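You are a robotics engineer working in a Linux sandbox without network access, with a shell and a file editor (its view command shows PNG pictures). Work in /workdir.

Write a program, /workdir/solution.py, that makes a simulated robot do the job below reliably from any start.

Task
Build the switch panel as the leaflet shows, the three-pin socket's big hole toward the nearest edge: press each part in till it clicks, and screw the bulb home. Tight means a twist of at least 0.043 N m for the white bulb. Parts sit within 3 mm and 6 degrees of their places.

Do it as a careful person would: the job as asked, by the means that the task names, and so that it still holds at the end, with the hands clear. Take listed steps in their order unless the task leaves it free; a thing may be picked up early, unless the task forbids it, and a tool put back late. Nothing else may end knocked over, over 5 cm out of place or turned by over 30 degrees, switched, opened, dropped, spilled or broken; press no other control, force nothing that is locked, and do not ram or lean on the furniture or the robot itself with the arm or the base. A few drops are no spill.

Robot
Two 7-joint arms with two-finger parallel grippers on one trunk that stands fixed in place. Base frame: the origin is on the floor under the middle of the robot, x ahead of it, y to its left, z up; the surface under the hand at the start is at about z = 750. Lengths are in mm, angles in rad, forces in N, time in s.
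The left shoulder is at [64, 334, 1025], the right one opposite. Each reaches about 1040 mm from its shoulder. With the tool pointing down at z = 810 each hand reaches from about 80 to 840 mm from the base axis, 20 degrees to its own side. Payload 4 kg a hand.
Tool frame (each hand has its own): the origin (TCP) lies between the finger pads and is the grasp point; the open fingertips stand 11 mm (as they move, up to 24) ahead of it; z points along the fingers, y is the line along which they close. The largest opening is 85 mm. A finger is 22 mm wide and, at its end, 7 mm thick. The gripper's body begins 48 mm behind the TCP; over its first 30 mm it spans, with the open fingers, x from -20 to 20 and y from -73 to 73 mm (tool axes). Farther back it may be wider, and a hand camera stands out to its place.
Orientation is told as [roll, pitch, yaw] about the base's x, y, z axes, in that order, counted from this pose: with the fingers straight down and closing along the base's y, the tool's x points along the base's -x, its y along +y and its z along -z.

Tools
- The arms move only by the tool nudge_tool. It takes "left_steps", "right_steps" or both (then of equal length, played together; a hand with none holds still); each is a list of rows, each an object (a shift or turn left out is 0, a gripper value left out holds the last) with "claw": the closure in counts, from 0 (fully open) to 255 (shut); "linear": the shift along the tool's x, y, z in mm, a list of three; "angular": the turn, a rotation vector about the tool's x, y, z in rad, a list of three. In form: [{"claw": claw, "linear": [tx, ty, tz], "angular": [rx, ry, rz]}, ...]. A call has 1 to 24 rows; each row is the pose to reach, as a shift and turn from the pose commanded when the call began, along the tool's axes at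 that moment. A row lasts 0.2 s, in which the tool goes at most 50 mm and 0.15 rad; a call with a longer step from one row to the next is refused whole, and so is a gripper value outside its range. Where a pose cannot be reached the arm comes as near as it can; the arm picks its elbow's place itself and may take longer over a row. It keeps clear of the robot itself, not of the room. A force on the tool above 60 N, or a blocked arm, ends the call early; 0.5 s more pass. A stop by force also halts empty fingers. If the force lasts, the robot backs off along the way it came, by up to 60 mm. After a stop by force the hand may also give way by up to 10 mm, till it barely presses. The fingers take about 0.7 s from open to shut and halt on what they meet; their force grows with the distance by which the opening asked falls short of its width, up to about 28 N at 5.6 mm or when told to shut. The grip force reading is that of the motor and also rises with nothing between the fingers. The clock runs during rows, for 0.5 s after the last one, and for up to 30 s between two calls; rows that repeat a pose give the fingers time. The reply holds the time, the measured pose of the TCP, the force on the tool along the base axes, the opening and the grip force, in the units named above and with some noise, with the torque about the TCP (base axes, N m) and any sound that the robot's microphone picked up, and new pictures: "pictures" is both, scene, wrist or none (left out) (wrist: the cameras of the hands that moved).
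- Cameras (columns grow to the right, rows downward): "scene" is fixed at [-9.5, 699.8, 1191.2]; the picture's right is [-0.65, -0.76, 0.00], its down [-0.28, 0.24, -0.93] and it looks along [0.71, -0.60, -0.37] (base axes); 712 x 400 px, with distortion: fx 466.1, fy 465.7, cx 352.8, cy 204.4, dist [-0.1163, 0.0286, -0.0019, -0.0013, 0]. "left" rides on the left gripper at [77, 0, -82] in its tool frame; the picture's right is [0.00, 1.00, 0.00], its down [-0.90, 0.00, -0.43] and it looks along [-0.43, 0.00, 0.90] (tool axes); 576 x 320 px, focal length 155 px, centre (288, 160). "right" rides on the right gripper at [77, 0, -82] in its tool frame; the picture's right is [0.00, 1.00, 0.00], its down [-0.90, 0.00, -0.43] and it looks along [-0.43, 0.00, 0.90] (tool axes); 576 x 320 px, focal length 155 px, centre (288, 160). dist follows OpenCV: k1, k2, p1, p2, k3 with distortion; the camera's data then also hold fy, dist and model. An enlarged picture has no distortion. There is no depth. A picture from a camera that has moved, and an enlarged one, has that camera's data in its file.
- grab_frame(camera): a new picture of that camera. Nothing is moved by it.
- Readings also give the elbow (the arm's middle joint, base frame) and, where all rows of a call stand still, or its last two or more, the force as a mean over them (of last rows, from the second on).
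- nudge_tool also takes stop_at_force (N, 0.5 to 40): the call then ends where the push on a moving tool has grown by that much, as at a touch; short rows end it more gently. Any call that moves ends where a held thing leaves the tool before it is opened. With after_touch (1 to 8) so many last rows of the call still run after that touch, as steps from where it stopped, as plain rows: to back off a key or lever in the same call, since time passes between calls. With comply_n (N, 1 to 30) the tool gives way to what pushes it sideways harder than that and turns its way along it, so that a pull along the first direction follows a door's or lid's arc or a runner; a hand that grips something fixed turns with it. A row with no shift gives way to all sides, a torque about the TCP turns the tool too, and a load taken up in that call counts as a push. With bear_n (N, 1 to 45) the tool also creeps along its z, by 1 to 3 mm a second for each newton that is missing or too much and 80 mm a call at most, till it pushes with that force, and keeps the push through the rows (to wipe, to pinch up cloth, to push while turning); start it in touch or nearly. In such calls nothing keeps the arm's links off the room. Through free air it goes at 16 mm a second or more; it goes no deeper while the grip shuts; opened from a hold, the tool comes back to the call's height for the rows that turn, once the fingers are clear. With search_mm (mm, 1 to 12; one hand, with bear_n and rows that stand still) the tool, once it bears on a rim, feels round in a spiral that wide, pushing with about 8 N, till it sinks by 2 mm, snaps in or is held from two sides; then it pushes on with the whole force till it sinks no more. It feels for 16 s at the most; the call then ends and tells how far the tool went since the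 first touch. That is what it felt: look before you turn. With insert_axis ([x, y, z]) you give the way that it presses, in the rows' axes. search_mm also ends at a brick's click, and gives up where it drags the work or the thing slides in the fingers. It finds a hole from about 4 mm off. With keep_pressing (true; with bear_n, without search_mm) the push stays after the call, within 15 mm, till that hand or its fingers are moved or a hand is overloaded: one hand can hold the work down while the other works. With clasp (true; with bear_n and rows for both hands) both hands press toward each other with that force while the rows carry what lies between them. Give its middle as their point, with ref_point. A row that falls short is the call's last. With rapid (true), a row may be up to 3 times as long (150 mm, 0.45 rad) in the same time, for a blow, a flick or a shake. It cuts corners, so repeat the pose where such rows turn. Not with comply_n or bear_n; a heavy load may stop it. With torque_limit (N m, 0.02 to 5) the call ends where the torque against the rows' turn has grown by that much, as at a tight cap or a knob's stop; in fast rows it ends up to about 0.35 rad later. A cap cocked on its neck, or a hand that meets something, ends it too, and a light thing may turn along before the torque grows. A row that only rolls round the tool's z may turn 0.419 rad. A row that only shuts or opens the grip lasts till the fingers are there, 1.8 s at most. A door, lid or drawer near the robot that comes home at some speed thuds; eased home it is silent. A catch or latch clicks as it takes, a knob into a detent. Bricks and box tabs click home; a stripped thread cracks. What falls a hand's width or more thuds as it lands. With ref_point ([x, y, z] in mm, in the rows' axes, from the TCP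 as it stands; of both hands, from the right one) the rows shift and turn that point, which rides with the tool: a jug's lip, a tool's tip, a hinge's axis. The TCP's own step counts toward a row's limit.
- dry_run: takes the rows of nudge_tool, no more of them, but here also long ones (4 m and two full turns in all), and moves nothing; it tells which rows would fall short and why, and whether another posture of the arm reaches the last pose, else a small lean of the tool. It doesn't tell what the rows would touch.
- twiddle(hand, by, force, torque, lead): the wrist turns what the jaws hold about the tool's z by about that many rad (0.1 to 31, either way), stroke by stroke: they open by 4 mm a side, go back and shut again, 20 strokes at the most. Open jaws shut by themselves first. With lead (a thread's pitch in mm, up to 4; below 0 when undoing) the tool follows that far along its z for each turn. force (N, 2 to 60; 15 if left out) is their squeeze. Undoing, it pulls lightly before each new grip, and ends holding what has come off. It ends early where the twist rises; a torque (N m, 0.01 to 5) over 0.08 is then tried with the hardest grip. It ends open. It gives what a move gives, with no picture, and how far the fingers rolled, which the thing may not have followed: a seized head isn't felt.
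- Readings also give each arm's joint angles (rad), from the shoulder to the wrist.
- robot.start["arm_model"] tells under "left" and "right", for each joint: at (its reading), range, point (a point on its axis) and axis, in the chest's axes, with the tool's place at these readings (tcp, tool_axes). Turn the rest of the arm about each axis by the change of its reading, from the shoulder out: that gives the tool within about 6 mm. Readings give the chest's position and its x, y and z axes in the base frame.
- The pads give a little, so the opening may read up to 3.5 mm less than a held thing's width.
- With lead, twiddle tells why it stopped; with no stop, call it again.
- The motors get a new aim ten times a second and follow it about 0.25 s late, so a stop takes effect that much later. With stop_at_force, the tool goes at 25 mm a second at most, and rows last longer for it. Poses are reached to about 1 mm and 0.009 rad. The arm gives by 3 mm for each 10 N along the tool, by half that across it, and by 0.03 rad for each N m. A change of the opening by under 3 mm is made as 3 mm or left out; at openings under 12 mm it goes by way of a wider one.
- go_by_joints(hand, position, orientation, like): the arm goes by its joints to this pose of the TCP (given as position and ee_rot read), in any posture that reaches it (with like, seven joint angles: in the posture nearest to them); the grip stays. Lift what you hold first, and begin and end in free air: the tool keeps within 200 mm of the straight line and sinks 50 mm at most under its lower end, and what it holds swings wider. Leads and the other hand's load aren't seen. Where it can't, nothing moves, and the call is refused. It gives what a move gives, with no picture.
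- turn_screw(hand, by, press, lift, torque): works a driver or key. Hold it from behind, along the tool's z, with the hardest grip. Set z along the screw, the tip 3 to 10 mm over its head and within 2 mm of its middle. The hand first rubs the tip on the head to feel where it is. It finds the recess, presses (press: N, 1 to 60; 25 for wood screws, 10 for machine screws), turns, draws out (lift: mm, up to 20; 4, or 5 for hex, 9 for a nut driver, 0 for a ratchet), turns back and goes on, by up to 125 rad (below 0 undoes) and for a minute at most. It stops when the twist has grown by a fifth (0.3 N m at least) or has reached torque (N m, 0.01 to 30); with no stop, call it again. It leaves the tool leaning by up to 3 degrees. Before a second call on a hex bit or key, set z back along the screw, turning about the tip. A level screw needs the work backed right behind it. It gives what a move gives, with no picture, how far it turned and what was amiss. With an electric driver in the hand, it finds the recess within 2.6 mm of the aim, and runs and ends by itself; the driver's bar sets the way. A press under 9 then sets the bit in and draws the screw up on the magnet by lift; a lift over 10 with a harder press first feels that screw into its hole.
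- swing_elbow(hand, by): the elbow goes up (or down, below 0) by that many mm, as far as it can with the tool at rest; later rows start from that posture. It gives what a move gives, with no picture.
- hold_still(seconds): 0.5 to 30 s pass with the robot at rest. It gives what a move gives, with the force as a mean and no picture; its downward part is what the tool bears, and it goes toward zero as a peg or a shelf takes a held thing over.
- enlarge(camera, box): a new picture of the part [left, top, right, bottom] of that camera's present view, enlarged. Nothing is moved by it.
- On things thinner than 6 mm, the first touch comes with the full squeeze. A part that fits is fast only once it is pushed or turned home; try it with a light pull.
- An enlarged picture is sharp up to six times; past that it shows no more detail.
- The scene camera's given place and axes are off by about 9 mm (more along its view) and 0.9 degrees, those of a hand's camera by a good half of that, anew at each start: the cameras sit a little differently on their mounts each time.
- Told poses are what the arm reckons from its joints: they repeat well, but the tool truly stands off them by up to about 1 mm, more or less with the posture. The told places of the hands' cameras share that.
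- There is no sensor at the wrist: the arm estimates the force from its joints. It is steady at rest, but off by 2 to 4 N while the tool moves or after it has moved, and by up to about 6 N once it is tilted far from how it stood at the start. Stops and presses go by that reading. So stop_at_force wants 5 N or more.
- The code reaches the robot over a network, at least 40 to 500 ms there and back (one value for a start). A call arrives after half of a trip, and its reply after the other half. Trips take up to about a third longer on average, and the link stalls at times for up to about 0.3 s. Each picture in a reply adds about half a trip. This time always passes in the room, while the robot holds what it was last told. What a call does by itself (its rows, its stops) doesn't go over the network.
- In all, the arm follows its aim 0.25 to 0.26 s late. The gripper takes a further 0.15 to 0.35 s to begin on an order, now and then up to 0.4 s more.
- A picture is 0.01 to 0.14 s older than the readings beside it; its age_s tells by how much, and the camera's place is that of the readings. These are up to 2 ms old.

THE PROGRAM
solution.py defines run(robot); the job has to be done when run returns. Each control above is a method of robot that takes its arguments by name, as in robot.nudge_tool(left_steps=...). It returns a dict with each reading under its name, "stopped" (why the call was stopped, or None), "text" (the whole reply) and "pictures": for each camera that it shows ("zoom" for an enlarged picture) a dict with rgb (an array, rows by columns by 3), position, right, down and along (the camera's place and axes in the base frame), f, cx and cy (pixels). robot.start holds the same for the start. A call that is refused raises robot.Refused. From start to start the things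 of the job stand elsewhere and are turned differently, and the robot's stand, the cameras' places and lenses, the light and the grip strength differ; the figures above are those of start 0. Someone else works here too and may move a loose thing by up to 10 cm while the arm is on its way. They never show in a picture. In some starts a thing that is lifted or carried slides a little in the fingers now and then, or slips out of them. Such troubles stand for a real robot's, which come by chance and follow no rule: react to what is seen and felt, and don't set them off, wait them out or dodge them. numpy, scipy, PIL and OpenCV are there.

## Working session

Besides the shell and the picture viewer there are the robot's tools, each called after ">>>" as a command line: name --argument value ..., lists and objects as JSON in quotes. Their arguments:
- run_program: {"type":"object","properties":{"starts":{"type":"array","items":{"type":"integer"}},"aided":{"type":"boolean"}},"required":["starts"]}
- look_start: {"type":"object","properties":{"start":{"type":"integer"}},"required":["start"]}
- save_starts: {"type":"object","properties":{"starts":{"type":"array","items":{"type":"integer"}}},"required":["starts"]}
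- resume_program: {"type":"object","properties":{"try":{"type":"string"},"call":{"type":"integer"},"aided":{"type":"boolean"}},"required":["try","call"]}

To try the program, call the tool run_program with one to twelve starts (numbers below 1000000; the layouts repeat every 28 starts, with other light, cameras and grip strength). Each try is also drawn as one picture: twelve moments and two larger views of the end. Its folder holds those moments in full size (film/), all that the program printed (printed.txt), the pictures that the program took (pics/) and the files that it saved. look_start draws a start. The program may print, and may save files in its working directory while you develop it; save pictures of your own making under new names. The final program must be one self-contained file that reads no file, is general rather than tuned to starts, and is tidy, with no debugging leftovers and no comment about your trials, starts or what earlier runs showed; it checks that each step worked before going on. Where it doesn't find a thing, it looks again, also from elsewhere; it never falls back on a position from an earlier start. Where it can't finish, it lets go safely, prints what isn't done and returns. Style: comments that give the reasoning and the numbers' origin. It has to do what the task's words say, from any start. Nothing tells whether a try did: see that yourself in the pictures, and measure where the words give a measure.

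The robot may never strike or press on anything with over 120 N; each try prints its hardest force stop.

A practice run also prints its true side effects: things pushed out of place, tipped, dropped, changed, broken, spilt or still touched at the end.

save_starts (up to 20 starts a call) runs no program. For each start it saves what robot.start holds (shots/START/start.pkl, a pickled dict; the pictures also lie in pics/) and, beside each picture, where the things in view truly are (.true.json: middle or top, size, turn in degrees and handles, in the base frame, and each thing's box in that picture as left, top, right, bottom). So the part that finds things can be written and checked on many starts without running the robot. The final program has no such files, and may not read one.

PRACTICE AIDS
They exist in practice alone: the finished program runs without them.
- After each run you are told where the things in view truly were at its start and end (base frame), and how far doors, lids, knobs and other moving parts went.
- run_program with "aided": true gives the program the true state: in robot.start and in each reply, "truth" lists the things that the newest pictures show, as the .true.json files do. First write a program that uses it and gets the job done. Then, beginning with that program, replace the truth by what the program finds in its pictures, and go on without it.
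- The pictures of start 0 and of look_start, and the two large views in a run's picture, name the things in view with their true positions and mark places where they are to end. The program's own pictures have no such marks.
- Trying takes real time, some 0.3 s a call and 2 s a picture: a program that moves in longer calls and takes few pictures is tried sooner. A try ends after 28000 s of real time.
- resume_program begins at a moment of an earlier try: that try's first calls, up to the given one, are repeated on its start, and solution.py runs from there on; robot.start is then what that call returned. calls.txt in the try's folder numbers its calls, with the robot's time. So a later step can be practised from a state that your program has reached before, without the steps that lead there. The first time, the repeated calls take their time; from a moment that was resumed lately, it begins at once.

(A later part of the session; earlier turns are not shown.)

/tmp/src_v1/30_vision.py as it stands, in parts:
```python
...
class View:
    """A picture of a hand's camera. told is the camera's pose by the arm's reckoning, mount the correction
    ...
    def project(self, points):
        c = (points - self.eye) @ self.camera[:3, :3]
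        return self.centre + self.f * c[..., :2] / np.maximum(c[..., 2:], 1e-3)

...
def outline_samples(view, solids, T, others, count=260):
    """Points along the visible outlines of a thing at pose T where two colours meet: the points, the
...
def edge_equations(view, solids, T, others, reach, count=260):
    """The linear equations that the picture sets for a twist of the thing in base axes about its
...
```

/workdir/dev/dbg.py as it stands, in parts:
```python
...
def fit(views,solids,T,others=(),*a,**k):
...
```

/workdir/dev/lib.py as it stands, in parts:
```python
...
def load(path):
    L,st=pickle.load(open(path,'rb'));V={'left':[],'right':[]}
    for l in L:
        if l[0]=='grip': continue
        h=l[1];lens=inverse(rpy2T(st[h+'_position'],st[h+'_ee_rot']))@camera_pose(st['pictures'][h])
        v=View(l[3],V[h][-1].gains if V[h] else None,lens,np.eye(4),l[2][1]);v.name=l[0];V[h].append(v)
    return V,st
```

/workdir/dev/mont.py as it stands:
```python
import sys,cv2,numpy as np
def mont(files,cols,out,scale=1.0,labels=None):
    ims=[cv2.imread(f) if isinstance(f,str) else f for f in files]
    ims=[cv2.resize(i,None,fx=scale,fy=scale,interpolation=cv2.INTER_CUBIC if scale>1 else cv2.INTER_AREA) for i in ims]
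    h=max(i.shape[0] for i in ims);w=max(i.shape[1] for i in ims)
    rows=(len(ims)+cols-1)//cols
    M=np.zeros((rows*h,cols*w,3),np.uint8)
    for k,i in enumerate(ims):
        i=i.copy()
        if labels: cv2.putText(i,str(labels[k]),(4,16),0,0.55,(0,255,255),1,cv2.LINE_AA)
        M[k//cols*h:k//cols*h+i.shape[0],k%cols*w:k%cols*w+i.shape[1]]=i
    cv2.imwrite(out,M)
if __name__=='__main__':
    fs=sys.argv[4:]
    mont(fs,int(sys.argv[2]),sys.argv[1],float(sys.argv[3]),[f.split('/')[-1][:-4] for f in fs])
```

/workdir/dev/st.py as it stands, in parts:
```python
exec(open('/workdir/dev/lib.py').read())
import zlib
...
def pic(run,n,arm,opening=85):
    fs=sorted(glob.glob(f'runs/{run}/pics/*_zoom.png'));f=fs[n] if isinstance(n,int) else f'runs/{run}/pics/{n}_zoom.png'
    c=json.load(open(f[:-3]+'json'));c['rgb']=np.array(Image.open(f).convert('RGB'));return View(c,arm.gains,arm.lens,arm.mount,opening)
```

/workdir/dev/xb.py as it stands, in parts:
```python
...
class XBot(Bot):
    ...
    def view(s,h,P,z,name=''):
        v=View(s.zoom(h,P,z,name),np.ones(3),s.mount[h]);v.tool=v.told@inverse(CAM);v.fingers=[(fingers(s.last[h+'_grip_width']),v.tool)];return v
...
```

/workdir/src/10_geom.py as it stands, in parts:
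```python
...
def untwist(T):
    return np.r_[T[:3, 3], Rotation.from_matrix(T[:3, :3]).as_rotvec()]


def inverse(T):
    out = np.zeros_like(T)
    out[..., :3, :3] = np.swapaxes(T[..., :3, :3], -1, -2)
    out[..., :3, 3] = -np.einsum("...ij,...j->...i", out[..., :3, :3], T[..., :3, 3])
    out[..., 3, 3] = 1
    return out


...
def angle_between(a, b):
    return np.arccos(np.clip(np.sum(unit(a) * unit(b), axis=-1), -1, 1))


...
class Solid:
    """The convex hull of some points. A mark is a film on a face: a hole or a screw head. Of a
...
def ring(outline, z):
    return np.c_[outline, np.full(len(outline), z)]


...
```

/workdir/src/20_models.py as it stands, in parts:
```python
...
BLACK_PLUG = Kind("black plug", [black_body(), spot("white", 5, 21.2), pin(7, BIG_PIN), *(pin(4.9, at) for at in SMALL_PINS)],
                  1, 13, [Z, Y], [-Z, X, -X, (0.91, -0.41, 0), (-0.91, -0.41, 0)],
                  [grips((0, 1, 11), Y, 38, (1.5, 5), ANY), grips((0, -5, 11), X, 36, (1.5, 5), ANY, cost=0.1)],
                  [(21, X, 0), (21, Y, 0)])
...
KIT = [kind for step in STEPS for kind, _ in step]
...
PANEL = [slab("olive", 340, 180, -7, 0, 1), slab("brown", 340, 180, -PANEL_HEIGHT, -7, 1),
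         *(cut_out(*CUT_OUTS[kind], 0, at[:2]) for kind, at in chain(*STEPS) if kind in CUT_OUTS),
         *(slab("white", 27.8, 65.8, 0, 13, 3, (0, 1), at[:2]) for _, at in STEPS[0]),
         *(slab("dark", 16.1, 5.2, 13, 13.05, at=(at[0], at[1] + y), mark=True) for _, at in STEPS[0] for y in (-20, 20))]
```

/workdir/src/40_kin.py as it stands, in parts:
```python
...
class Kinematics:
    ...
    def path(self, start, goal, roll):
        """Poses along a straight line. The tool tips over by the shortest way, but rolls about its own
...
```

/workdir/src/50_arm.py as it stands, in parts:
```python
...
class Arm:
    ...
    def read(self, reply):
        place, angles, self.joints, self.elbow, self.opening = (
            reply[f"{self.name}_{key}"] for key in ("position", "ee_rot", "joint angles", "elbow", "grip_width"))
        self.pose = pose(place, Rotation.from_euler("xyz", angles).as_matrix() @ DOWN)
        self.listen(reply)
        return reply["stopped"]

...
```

View /workdir/view/a.png

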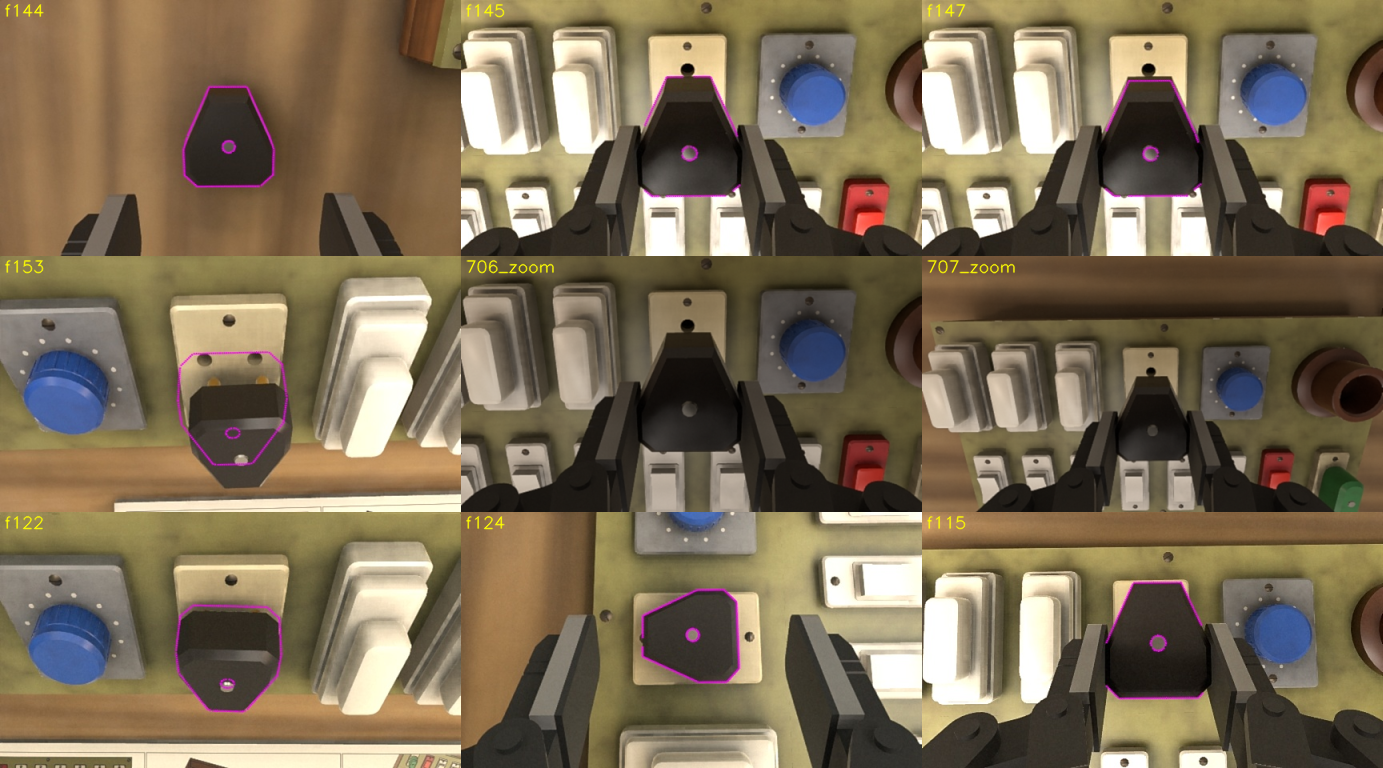

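```bash
cd /workdir && cat dev/lib.py | head -12 && cat > dev/fh.py <<'E'
exec(open('/workdir/dev/lib.py').read())
from PIL import Image
import os,collections
KINDS={k.name:k for k in KIT}
def SOL(n): return PANEL if n=='panel' else KINDS[n].solids
_pm={}
def picfile(run,call):
    if run not in _pm:
        cs=[int(l.split()[0]) for l in open(f'runs/{run}/calls.txt') if 'enlarge' in l]
        fs=sorted(glob.glob(f'runs/{run}/pics/*_zoom.png'),key=lambda f:int(os.path.basename(f).split('_')[0]));_pm[run]=dict(zip(cs,fs))
    return _pm[run][call]
def mkview(run,rec):
    call,arm,gains,lens,mount,opening=rec;f=picfile(run,call)
    c=json.load(open(f[:-3]+'json'));c['rgb']=np.array(Image.open(f).convert('RGB'));return View(c,gains,lens,mount,opening)
def recs(pat):
    for d in sorted(glob.glob(f'runs/{pat}*')):
        if os.path.exists(d+'/fits.pkl'):
            for r in pickle.load(open(d+'/fits.pkl','rb')):
                r['run']=os.path.basename(d)
                if r['solids'] and all(n for n,_ in r['others']): yield r
def ov(view,solids,T,others,text=''):
    im=np.clip(view.rgb,0,255).astype('u1')[...,::-1].copy();s=outline_samples(view,solids,T,list(others),300)
    if s is not None:
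        for u in view.project(s[0]): cv2.circle(im,(int(u[0]*16-8),int(u[1]*16-8)),9,(255,0,255),-1,cv2.LINE_AA,4)
    cv2.putText(im,text,(4,16),0,.5,(0,255,255),1);return im
def sheet(ims,cols,path,crop=None):
    if crop: ims=[np.r_[i[:20,:crop],i[20:,288-crop//2:288+crop//2]] for i in ims]
    while len(ims)%cols: ims.append(ims[0]*0)
    cv2.imwrite(path,np.vstack([np.hstack(ims[i:i+cols]) for i in range(0,len(ims),cols)]))
def oth(r): return [(SOL(n),T) for n,T in r['others']]
E
cat > /tmp/a.py <<'E'
exec(open('/workdir/dev/fh.py').read())
Q=collections.defaultdict(list);last=None
for r in recs('023'):
    key=(r['run'],r['views'][0][0],r['who'])
    if key!=last: Q[r['who'],r['solids']].append(r['q'])
    last=key
for k in sorted(Q): print(k,len(Q[k]),np.percentile(Q[k],[0,10,25,50,90]).round(2).tolist())
E
export OMP_NUM_THREADS=1 OPENBLAS_NUM_THREADS=1; python3 /tmp/a.py
```

```text
import sys,pickle,time,glob,json
sys.path.insert(0,'/workdir/dev')
for f in sorted(glob.glob('/workdir/src/*.py')): exec(compile(open(f).read(),f,'exec'))
from mont import mont
np.set_printoptions(precision=2,suppress=True,linewidth=170)
NAMES={'white switch':SWITCH,'porcelain fuse':FUSE,'red indicator':LAMP,'two-pin socket':TWO_PIN,'three-pin socket':THREE_PIN,'fan regulator':REGULATOR,'batten holder':HOLDER,'blue knob':KNOB}
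def rpy2T(p,r): return pose(p,Rotation.from_euler('xyz',r).as_matrix()@DOWN)
def truth_of(n):
    out={}
    for c in('left','right','scene'):
        for t in json.load(open(f'/workdir/shots/{n%28}/pics/000_{c}.true.json'))['things']: out[tuple(t['centre'])]=t
    return list(out.values())
('check_panel', 'panel') 31 [0.72, 0.74, 0.88, 0.92, 0.97]
('see_held', 'batten holder') 10 [0.66, 0.69, 0.71, 0.77, 0.88]
('see_held', 'black plug') 11 [0.4, 0.57, 0.64, 0.74, 0.97]
('see_held', 'blue knob') 10 [0.82, 0.89, 0.93, 0.96, 0.99]
('see_held', 'bulb') 11 [0.42, 0.74, 0.84, 0.86, 0.9]
('see_held', 'fan regulator') 11 [0.45, 0.53, 0.78, 0.84, 0.88]
('see_held', 'fuse') 68 [0.05, 0.45, 0.76, 0.87, 0.94]
('see_held', 'green plug') 18 [0.4, 0.55, 0.66, 0.75, 0.9]
('see_held', 'red indicator') 14 [0.49, 0.66, 0.71, 0.9, 0.98]
('see_held', 'three-pin socket') 21 [0.42, 0.66, 0.69, 0.77, 0.97]
('see_held', 'two-pin socket') 10 [0.82, 0.85, 0.86, 0.92, 0.97]
('see_held', 'white switch') 86 [0.05, 0.7, 0.8, 0.86, 0.97]
('see_panel', 'panel') 327 [0.65, 0.83, 0.88, 0.95, 0.99]
('see_part', 'batten holder') 20 [0.62, 0.74, 0.78, 0.84, 0.93]
('see_part', 'black plug') 11 [0.68, 0.69, 0.71, 0.79, 0.99]
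('see_part', 'blue knob') 10 [0.83, 0.85, 0.88, 0.94, 1.0]
('see_part', 'bulb') 11 [0.7, 0.86, 0.89, 0.92, 0.98]
('see_part', 'fan regulator') 11 [0.59, 0.71, 0.76, 0.82, 0.94]
('see_part', 'fuse') 68 [0.0, 0.49, 0.74, 0.89, 0.95]
('see_part', 'green plug') 18 [0.77, 0.8, 0.83, 0.85, 0.89]
('see_part', 'red indicator') 15 [0.7, 0.81, 0.88, 0.91, 0.97]
('see_part', 'three-pin socket') 16 [0.45, 0.75, 0.82, 0.88, 0.97]
('see_part', 'two-pin socket') 10 [0.68, 0.82, 0.85, 0.87, 0.96]
('see_part', 'white switch') 113 [0.03, 0.74, 0.83, 0.9, 0.99]
('see_seated', 'black plug') 2 [0.07, 0.12, 0.19, 0.3, 0.48]
('see_seated', 'bulb') 18 [0.98, 0.99, 1.0, 1.0, 1.0]
```

```bash
cd /workdir && cat > /tmp/a.py <<'E'
exec(open('/workdir/dev/fh.py').read())
G=collections.defaultdict(list)
for r in recs('023'): G[r['run'],r['views'][0][0],r['who']].append(r)
ims=[]
for k,L in G.items():
    r=L[0]
    if k[2]=='see_held' and r['q']<0.58:
        v=mkview(r['run'],r['views'][0]);b=max(L,key=lambda r:r['q']);d=untwist(inverse(v.tool)@b['T1']@inverse(r['T'])@v.tool)
        dw=b['T1'][:3,3]-r['T'][:3,3]
        print(len(ims),k[0][9:],r['n'],r['solids'],'q %.2f -> %.2f'%(r['q'],b['q']),'world',dw.round(1),'tool',(dw@v.tool[:3,:3]).round(1),(d[3:]*57.3).round(0),'lean %.0f'%np.degrees(angle_between(v.tool[:3,2],-Z)))
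        ims.append(ov(v,SOL(r['solids']),r['T1'],oth(r),str(len(ims))))
sheet([cv2.resize(i[:,120:456],None,fx=.75,fy=.75,interpolation=3) if not cv2.putText(i,str(n),(124,24),0,.8,(0,255,255),2) is None else 0 for n,i in enumerate(ims)],6,'view/a.png')
E
export OMP_NUM_THREADS=1 OPENBLAS_NUM_THREADS=1; python3 /tmp/a.py
```

```text
0 0 15 fuse q 0.45 -> 0.89 world [-0.1 -1.5 -3. ] tool [-0.8  0.1  3.3] [-0. -3.  0.] lean 40
1 0 23 fuse q 0.43 -> 0.83 world [ 0.  -1.4 -3. ] tool [-0.8  0.   3.2] [ 0. -2. -0.] lean 40
2 0 69 white switch q 0.49 -> 0.69 world [ 1.2  1.4 -1. ] tool [ 1.9  0.3 -0.7] [ 0. -1.  0.] lean 50
3 10 2 fuse q 0.32 -> 0.53 world [-3.3  0.2 -0.6] tool [-1.6 -0.2  2.9] [-0.  1.  0.] lean 50
4 11 113 green plug q 0.40 -> 0.57 world [-4.8  1.9  3.1] tool [5.6 0.7 1.9] [ 0. 18.  0.] lean 50
5 11 123 green plug q 0.41 -> 0.58 world [2.4 0.3 4.2] tool [ 1.8  0.9 -4.4] [ 0. -1.  0.] lean 50
6 15 2 fuse q 0.28 -> 0.30 world [ 0.6  0.7 -0.8] tool [ 1.2 -0.3 -0.1] [0. 1. 0.] lean 50
7 15 85 white switch q 0.05 -> 0.91 world [ 0.  -2.5 -3. ] tool [ 0.7 -0.   3.8] [-0.  0.  0.] lean 30
8 15 153 bulb q 0.42 -> 0.47 world [-2.   0.2 -4. ] tool [1.  1.1 4.2] [-0. -6. -1.] lean 8
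9 5 2 fuse q 0.40 -> 0.86 world [ 1.5  0.8 -1.7] tool [-2.4 -0.1 -0.2] [0. 1. 0.] lean 50
10 5 9 fuse q 0.50 -> 0.92 world [ 0.9  0.7 -1.6] tool [-1.1 -0.4  1.6] [ 0.  4. -0.] lean 0
11 5 43 fan regulator q 0.45 -> 0.90 world [-0.6  1.  -2.6] tool [-0.4 -0.6  2.8] [-0.  3. -0.] lean 30
12 6 18 fuse q 0.47 -> 0.67 world [0.  0.3 4.9] tool [ 3. -0. -4.] [ 0.  2. -0.] lean 40
13 6 23 fuse q 0.05 -> 0.48 world [ 0.1  2.6 -2.1] tool [-3.3 -0.   0.1] [ -0. -15.   0.] lean 38
14 6 32 fuse q 0.49 -> 0.49 world [-0.1 -1.7 -0.2] tool [1.3 0.  1.2] [-0. -0.  0.] lean 38
15 6 43 fuse q 0.25 -> 0.51 world [ 0.4 -0.1 -2. ] tool [1.7 0.3 1. ] [-0. -1.  0.] lean 50
16 6 60 three-pin socket q 0.42 -> 0.75 world [ 0.1 -0.3  2.3] tool [-0.3  0.1 -2.3] [ -0. -13.   0.] lean 0
17 6 79 fan regulator q 0.53 -> 0.70 world [ 1.  -1.3 -0.5] tool [ 1.2 -1.   0.5] [-0. -2.  0.] lean 0
18 6 145 black plug q 0.57 -> 0.76 world [-2.1  0.3 -4.6] tool [-2.8 -0.3  4.2] [-0. -1. -0.] lean 10
19 8 68 white switch q 0.52 -> 0.82 world [-0.5 -0.8  0.6] tool [ 0.8  0.5 -0.6] [0. 3. 0.] lean 1
20 8 104 black plug q 0.40 -> 0.81 world [ 0.1  1.8 -0.1] tool [-1.7 -0.1 -0.6] [-0.  1.  0.] lean 20
21 9 5 fuse q 0.53 -> 0.90 world [ 0.1  1.  -2.1] tool [-2.1 -0.1  1. ] [-0. -2.  0.] lean 40
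22 9 18 fuse q 0.44 -> 0.75 world [ 1.3  0.4 -2.2] tool [-0.8 -1.2  2.1] [ 0.  4. -0.] lean 10
23 9 86 red indicator q 0.49 -> 0.80 world [ 0.1  0.2 -5.6] tool [-3.7 -0.1  4.1] [0. 1. 0.] lean 40
```

View /workdir/view/a.png

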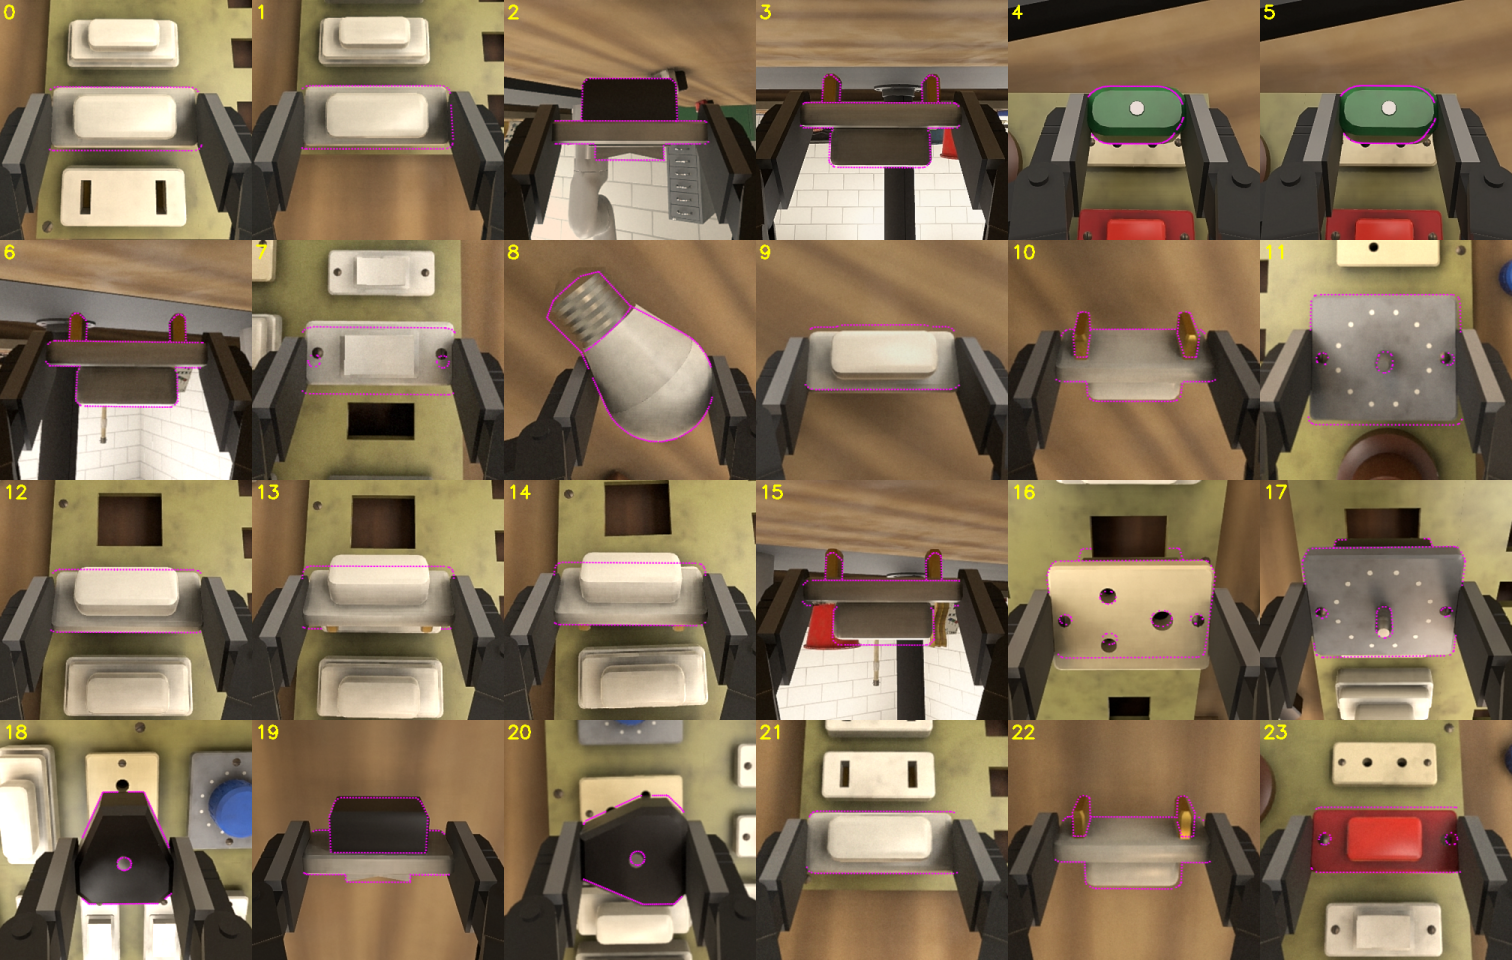

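```bash
cd /workdir && cat > /tmp/a.py <<'E'
exec(open('/workdir/dev/fh.py').read())
from scipy.optimize import least_squares
L=[];seen=set()
for r in recs('023'):
    k=(r['run'],r['views'][0][0])
    if r['solids']=='black plug' and r['who'] in('see_part','see_held') and k not in seen: seen.add(k);L.append((mkview(r['run'],r['views'][0]),r))
def body(p):
    def ringp(q,z):
        half=np.array([(q[0],q[1]),(q[2],q[3]),(q[2],q[4]),(q[5],q[6])]);return ring(np.r_[half,half*(-1,1)],z)
    def ins(q,i): return q-i*np.array([.7,1,1,.2,-.4,.4,-1])
    return [Solid(np.r_[ringp(ins(p[:7],1.0),0),ringp(p[:7],1.2),ringp(p[7:14],p[14]),ringp(ins(p[7:14],p[15]),21)],'dark')]+BLACK_PLUG.solids[1:]
p0=np.array([8,20,18,-2,-13,13,-18]*2+[18.5,2.5],float)
Ts=[r['T1'] for v,r in L]
def cost(p,upd=False):
    S=body(p);c=0;qs=[]
    for i,(v,r) in enumerate(L):
        if upd: Ts[i],q=fit([v],S,r['T'],oth(r),(2,2,.6,.015,.015,.05),reach=3);qs.append(q)
        rows,off,sure=edge_equations(v,S,Ts[i],oth(r),7,150)
        st=np.linalg.solve((rows.T*sure)@rows+np.diag([1,1,20,1e5,1e5,1e3]),(rows.T*sure)@off)
        c+=np.sum(sure*np.log1p((off-rows@st)**2))/sure.sum()
    return (c/len(L),np.round(qs,2)) if upd else c/len(L)
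p=p0.copy();print(cost(p,True))
for step in(1,1,.5,.5):
    c=cost(p)
    for j in range(len(p)):
        if j in(9,8,13): continue
        for s in(step,-step):
            while True:
                q=p.copy();q[j]+=s;c2=cost(q)
                if c2<c-2e-3: p,c=q,c2
                else: break
    print(p,cost(p,True),flush=True)
E
export OMP_NUM_THREADS=1 OPENBLAS_NUM_THREADS=1; time python3 /tmp/a.py
```

```text
(np.float64(0.4761615751182054), array([1.  , 0.97, 0.99, 1.  , 0.77, 0.64, 0.7 , 0.93, 0.72, 0.61, 0.78, 0.83, 0.9 , 0.89, 0.99, 0.77, 0.71, 0.57, 0.69, 0.81, 0.85, 0.7 ]))
[  7.   20.   17.   -2.  -14.   14.  -18.    8.   20.   18.   -2.  -13.   13.  -18.   18.5   2.5] (np.float64(0.33949083598558466), array([1.  , 0.97, 0.99, 1.  , 0.88, 0.78, 0.71, 0.57, 0.91, 0.74, 0.7 , 0.82, 0.68, 0.66, 1.  , 0.98, 0.97, 0.79, 0.69, 0.61, 0.88, 0.76]))
[  7.   20.   17.   -2.  -13.   15.  -18.    8.   20.   18.   -2.  -13.   13.  -18.   18.5   2.5] (np.float64(0.3285622738739023), array([1.  , 0.97, 0.99, 1.  , 0.88, 0.78, 0.7 , 0.57, 0.91, 0.74, 0.68, 0.84, 0.7 , 0.53, 1.  , 0.98, 0.97, 0.79, 0.7 , 0.59, 0.88, 0.76]))
[  7.   20.   17.   -2.  -13.   15.  -18.    8.   20.   18.   -2.  -13.   13.  -18.   18.5   2.5] (np.float64(0.3285622738739023), array([1.  , 0.97, 0.99, 1.  , 0.88, 0.78, 0.7 , 0.57, 0.91, 0.74, 0.68, 0.84, 0.7 , 0.53, 1.  , 0.98, 0.97, 0.79, 0.7 , 0.59, 0.88, 0.76]))
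[  7.   20.   17.   -2.  -13.   15.  -18.    8.   20.   18.   -2.  -13.   13.  -18.   18.5   2.5] (np.float64(0.3285622738739023), array([1.  , 0.97, 0.99, 1.  , 0.88, 0.78, 0.7 , 0.57, 0.91, 0.74, 0.68, 0.84, 0.7 , 0.53, 1.  , 0.98, 0.97, 0.79, 0.7 , 0.59, 0.88, 0.76]))
real	0m15.342s
user	0m14.843s
sys	0m0.154s
```

```bash
cd /workdir && for k in "white switch" "fuse" "three-pin" "two-pin" "holder" "regulator" "indicator" "knob" "green" "black"; do echo -n "$k: "; cat runs/023_*/printed.txt | awk -v K="$k" '/^  t=/{on=index($0,K)>0} /heard: snap/{s=1;next} /^    bear/{ if(on){ key=$3 ($4~/search/?"s":"") (s?"+":"-"); n[key]++ } } {s=0} END{for(k in n) printf "%s:%d ",k,n[k]; print ""}'; done; grep -h "since the first touch" runs/023_*/printed.txt | sed 's/.*touch: //; s/stopped in row.*hand)//; s/; the commanded.*//' | cut -c1-70 | sort | awk '{printf "%s | ", $0} NR%3==0{print ""}' | sed 's/: it sank and bears again, or is held from two sid[es]*/ok/g'
```

```text
white switch: 20+:5 30+:55 10s-:4 
fuse: 20+:6 30+:27 10s-:12 
three-pin: 20+:4 20-:1 30+:6 
two-pin: 20+:8 20-:1 30+:1 30-:1 10s-:4 
holder: 38+:1 20+:8 20-:2 30+:1 30-:1 10s-:2 
regulator: 20+:7 30+:3 
indicator: 30+:10 
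knob: 20+:10 
green: 20+:10 10s-:1 
black: 20+:9 20-:1 38-:2 45-:2 10s-:1 30-:2 
[-0.1, -1.2, -5.1] / : it sank and bears again, or is held from two si | [-0.2, -6.6, -5.0] / : it sank and bears again, or is held from two si | [-0.3, -1.3, -0.6] | 
[-0.3, 0.5, -3.9] / ok | [-0.5, 0.0, -5.4] / ok | [-0.5, 0.2, -3.0] / ok | 
[-0.6, -2.6, -11.3] / : it sank and bears again, or is held from two s | [-0.7, 1.9, -8.9] / ok | [-1.0, -2.1, -9.0] / : it sank and bears again, or is held from two si | 
[-1.1, 0.4, 0.0] / ok | [-1.2, -5.8, -0.9] / : it sank and bears again, or is held from two si | [-1.3, -2.6, -10.7] / : it sank and bears again, or is held from two s | 
[-1.8, 0.3, -3.6] / ok | [-2.2, 1.2, -5.3] / ok | [-2.5, -2.4, -8.9] / : it sank and bears again, or is held from two si | 
[-2.5, 0.5, -7.8] / ok | [-2.7, -1.3, -5.7] / : it sank and bears again, or is held from two si | [-2.7, 0.1, -4.6] / ok | 
[-9.0, 3.8, -2.5] | [0.2, 0.1, -3.1] / ok | [0.4, -0.1, -3.7] / ok | 
[0.4, 0.7, -3.5] | [0.5, 0.9, -5.3] / ok | [1.5, -1.1, -8.9] / ok | 
```

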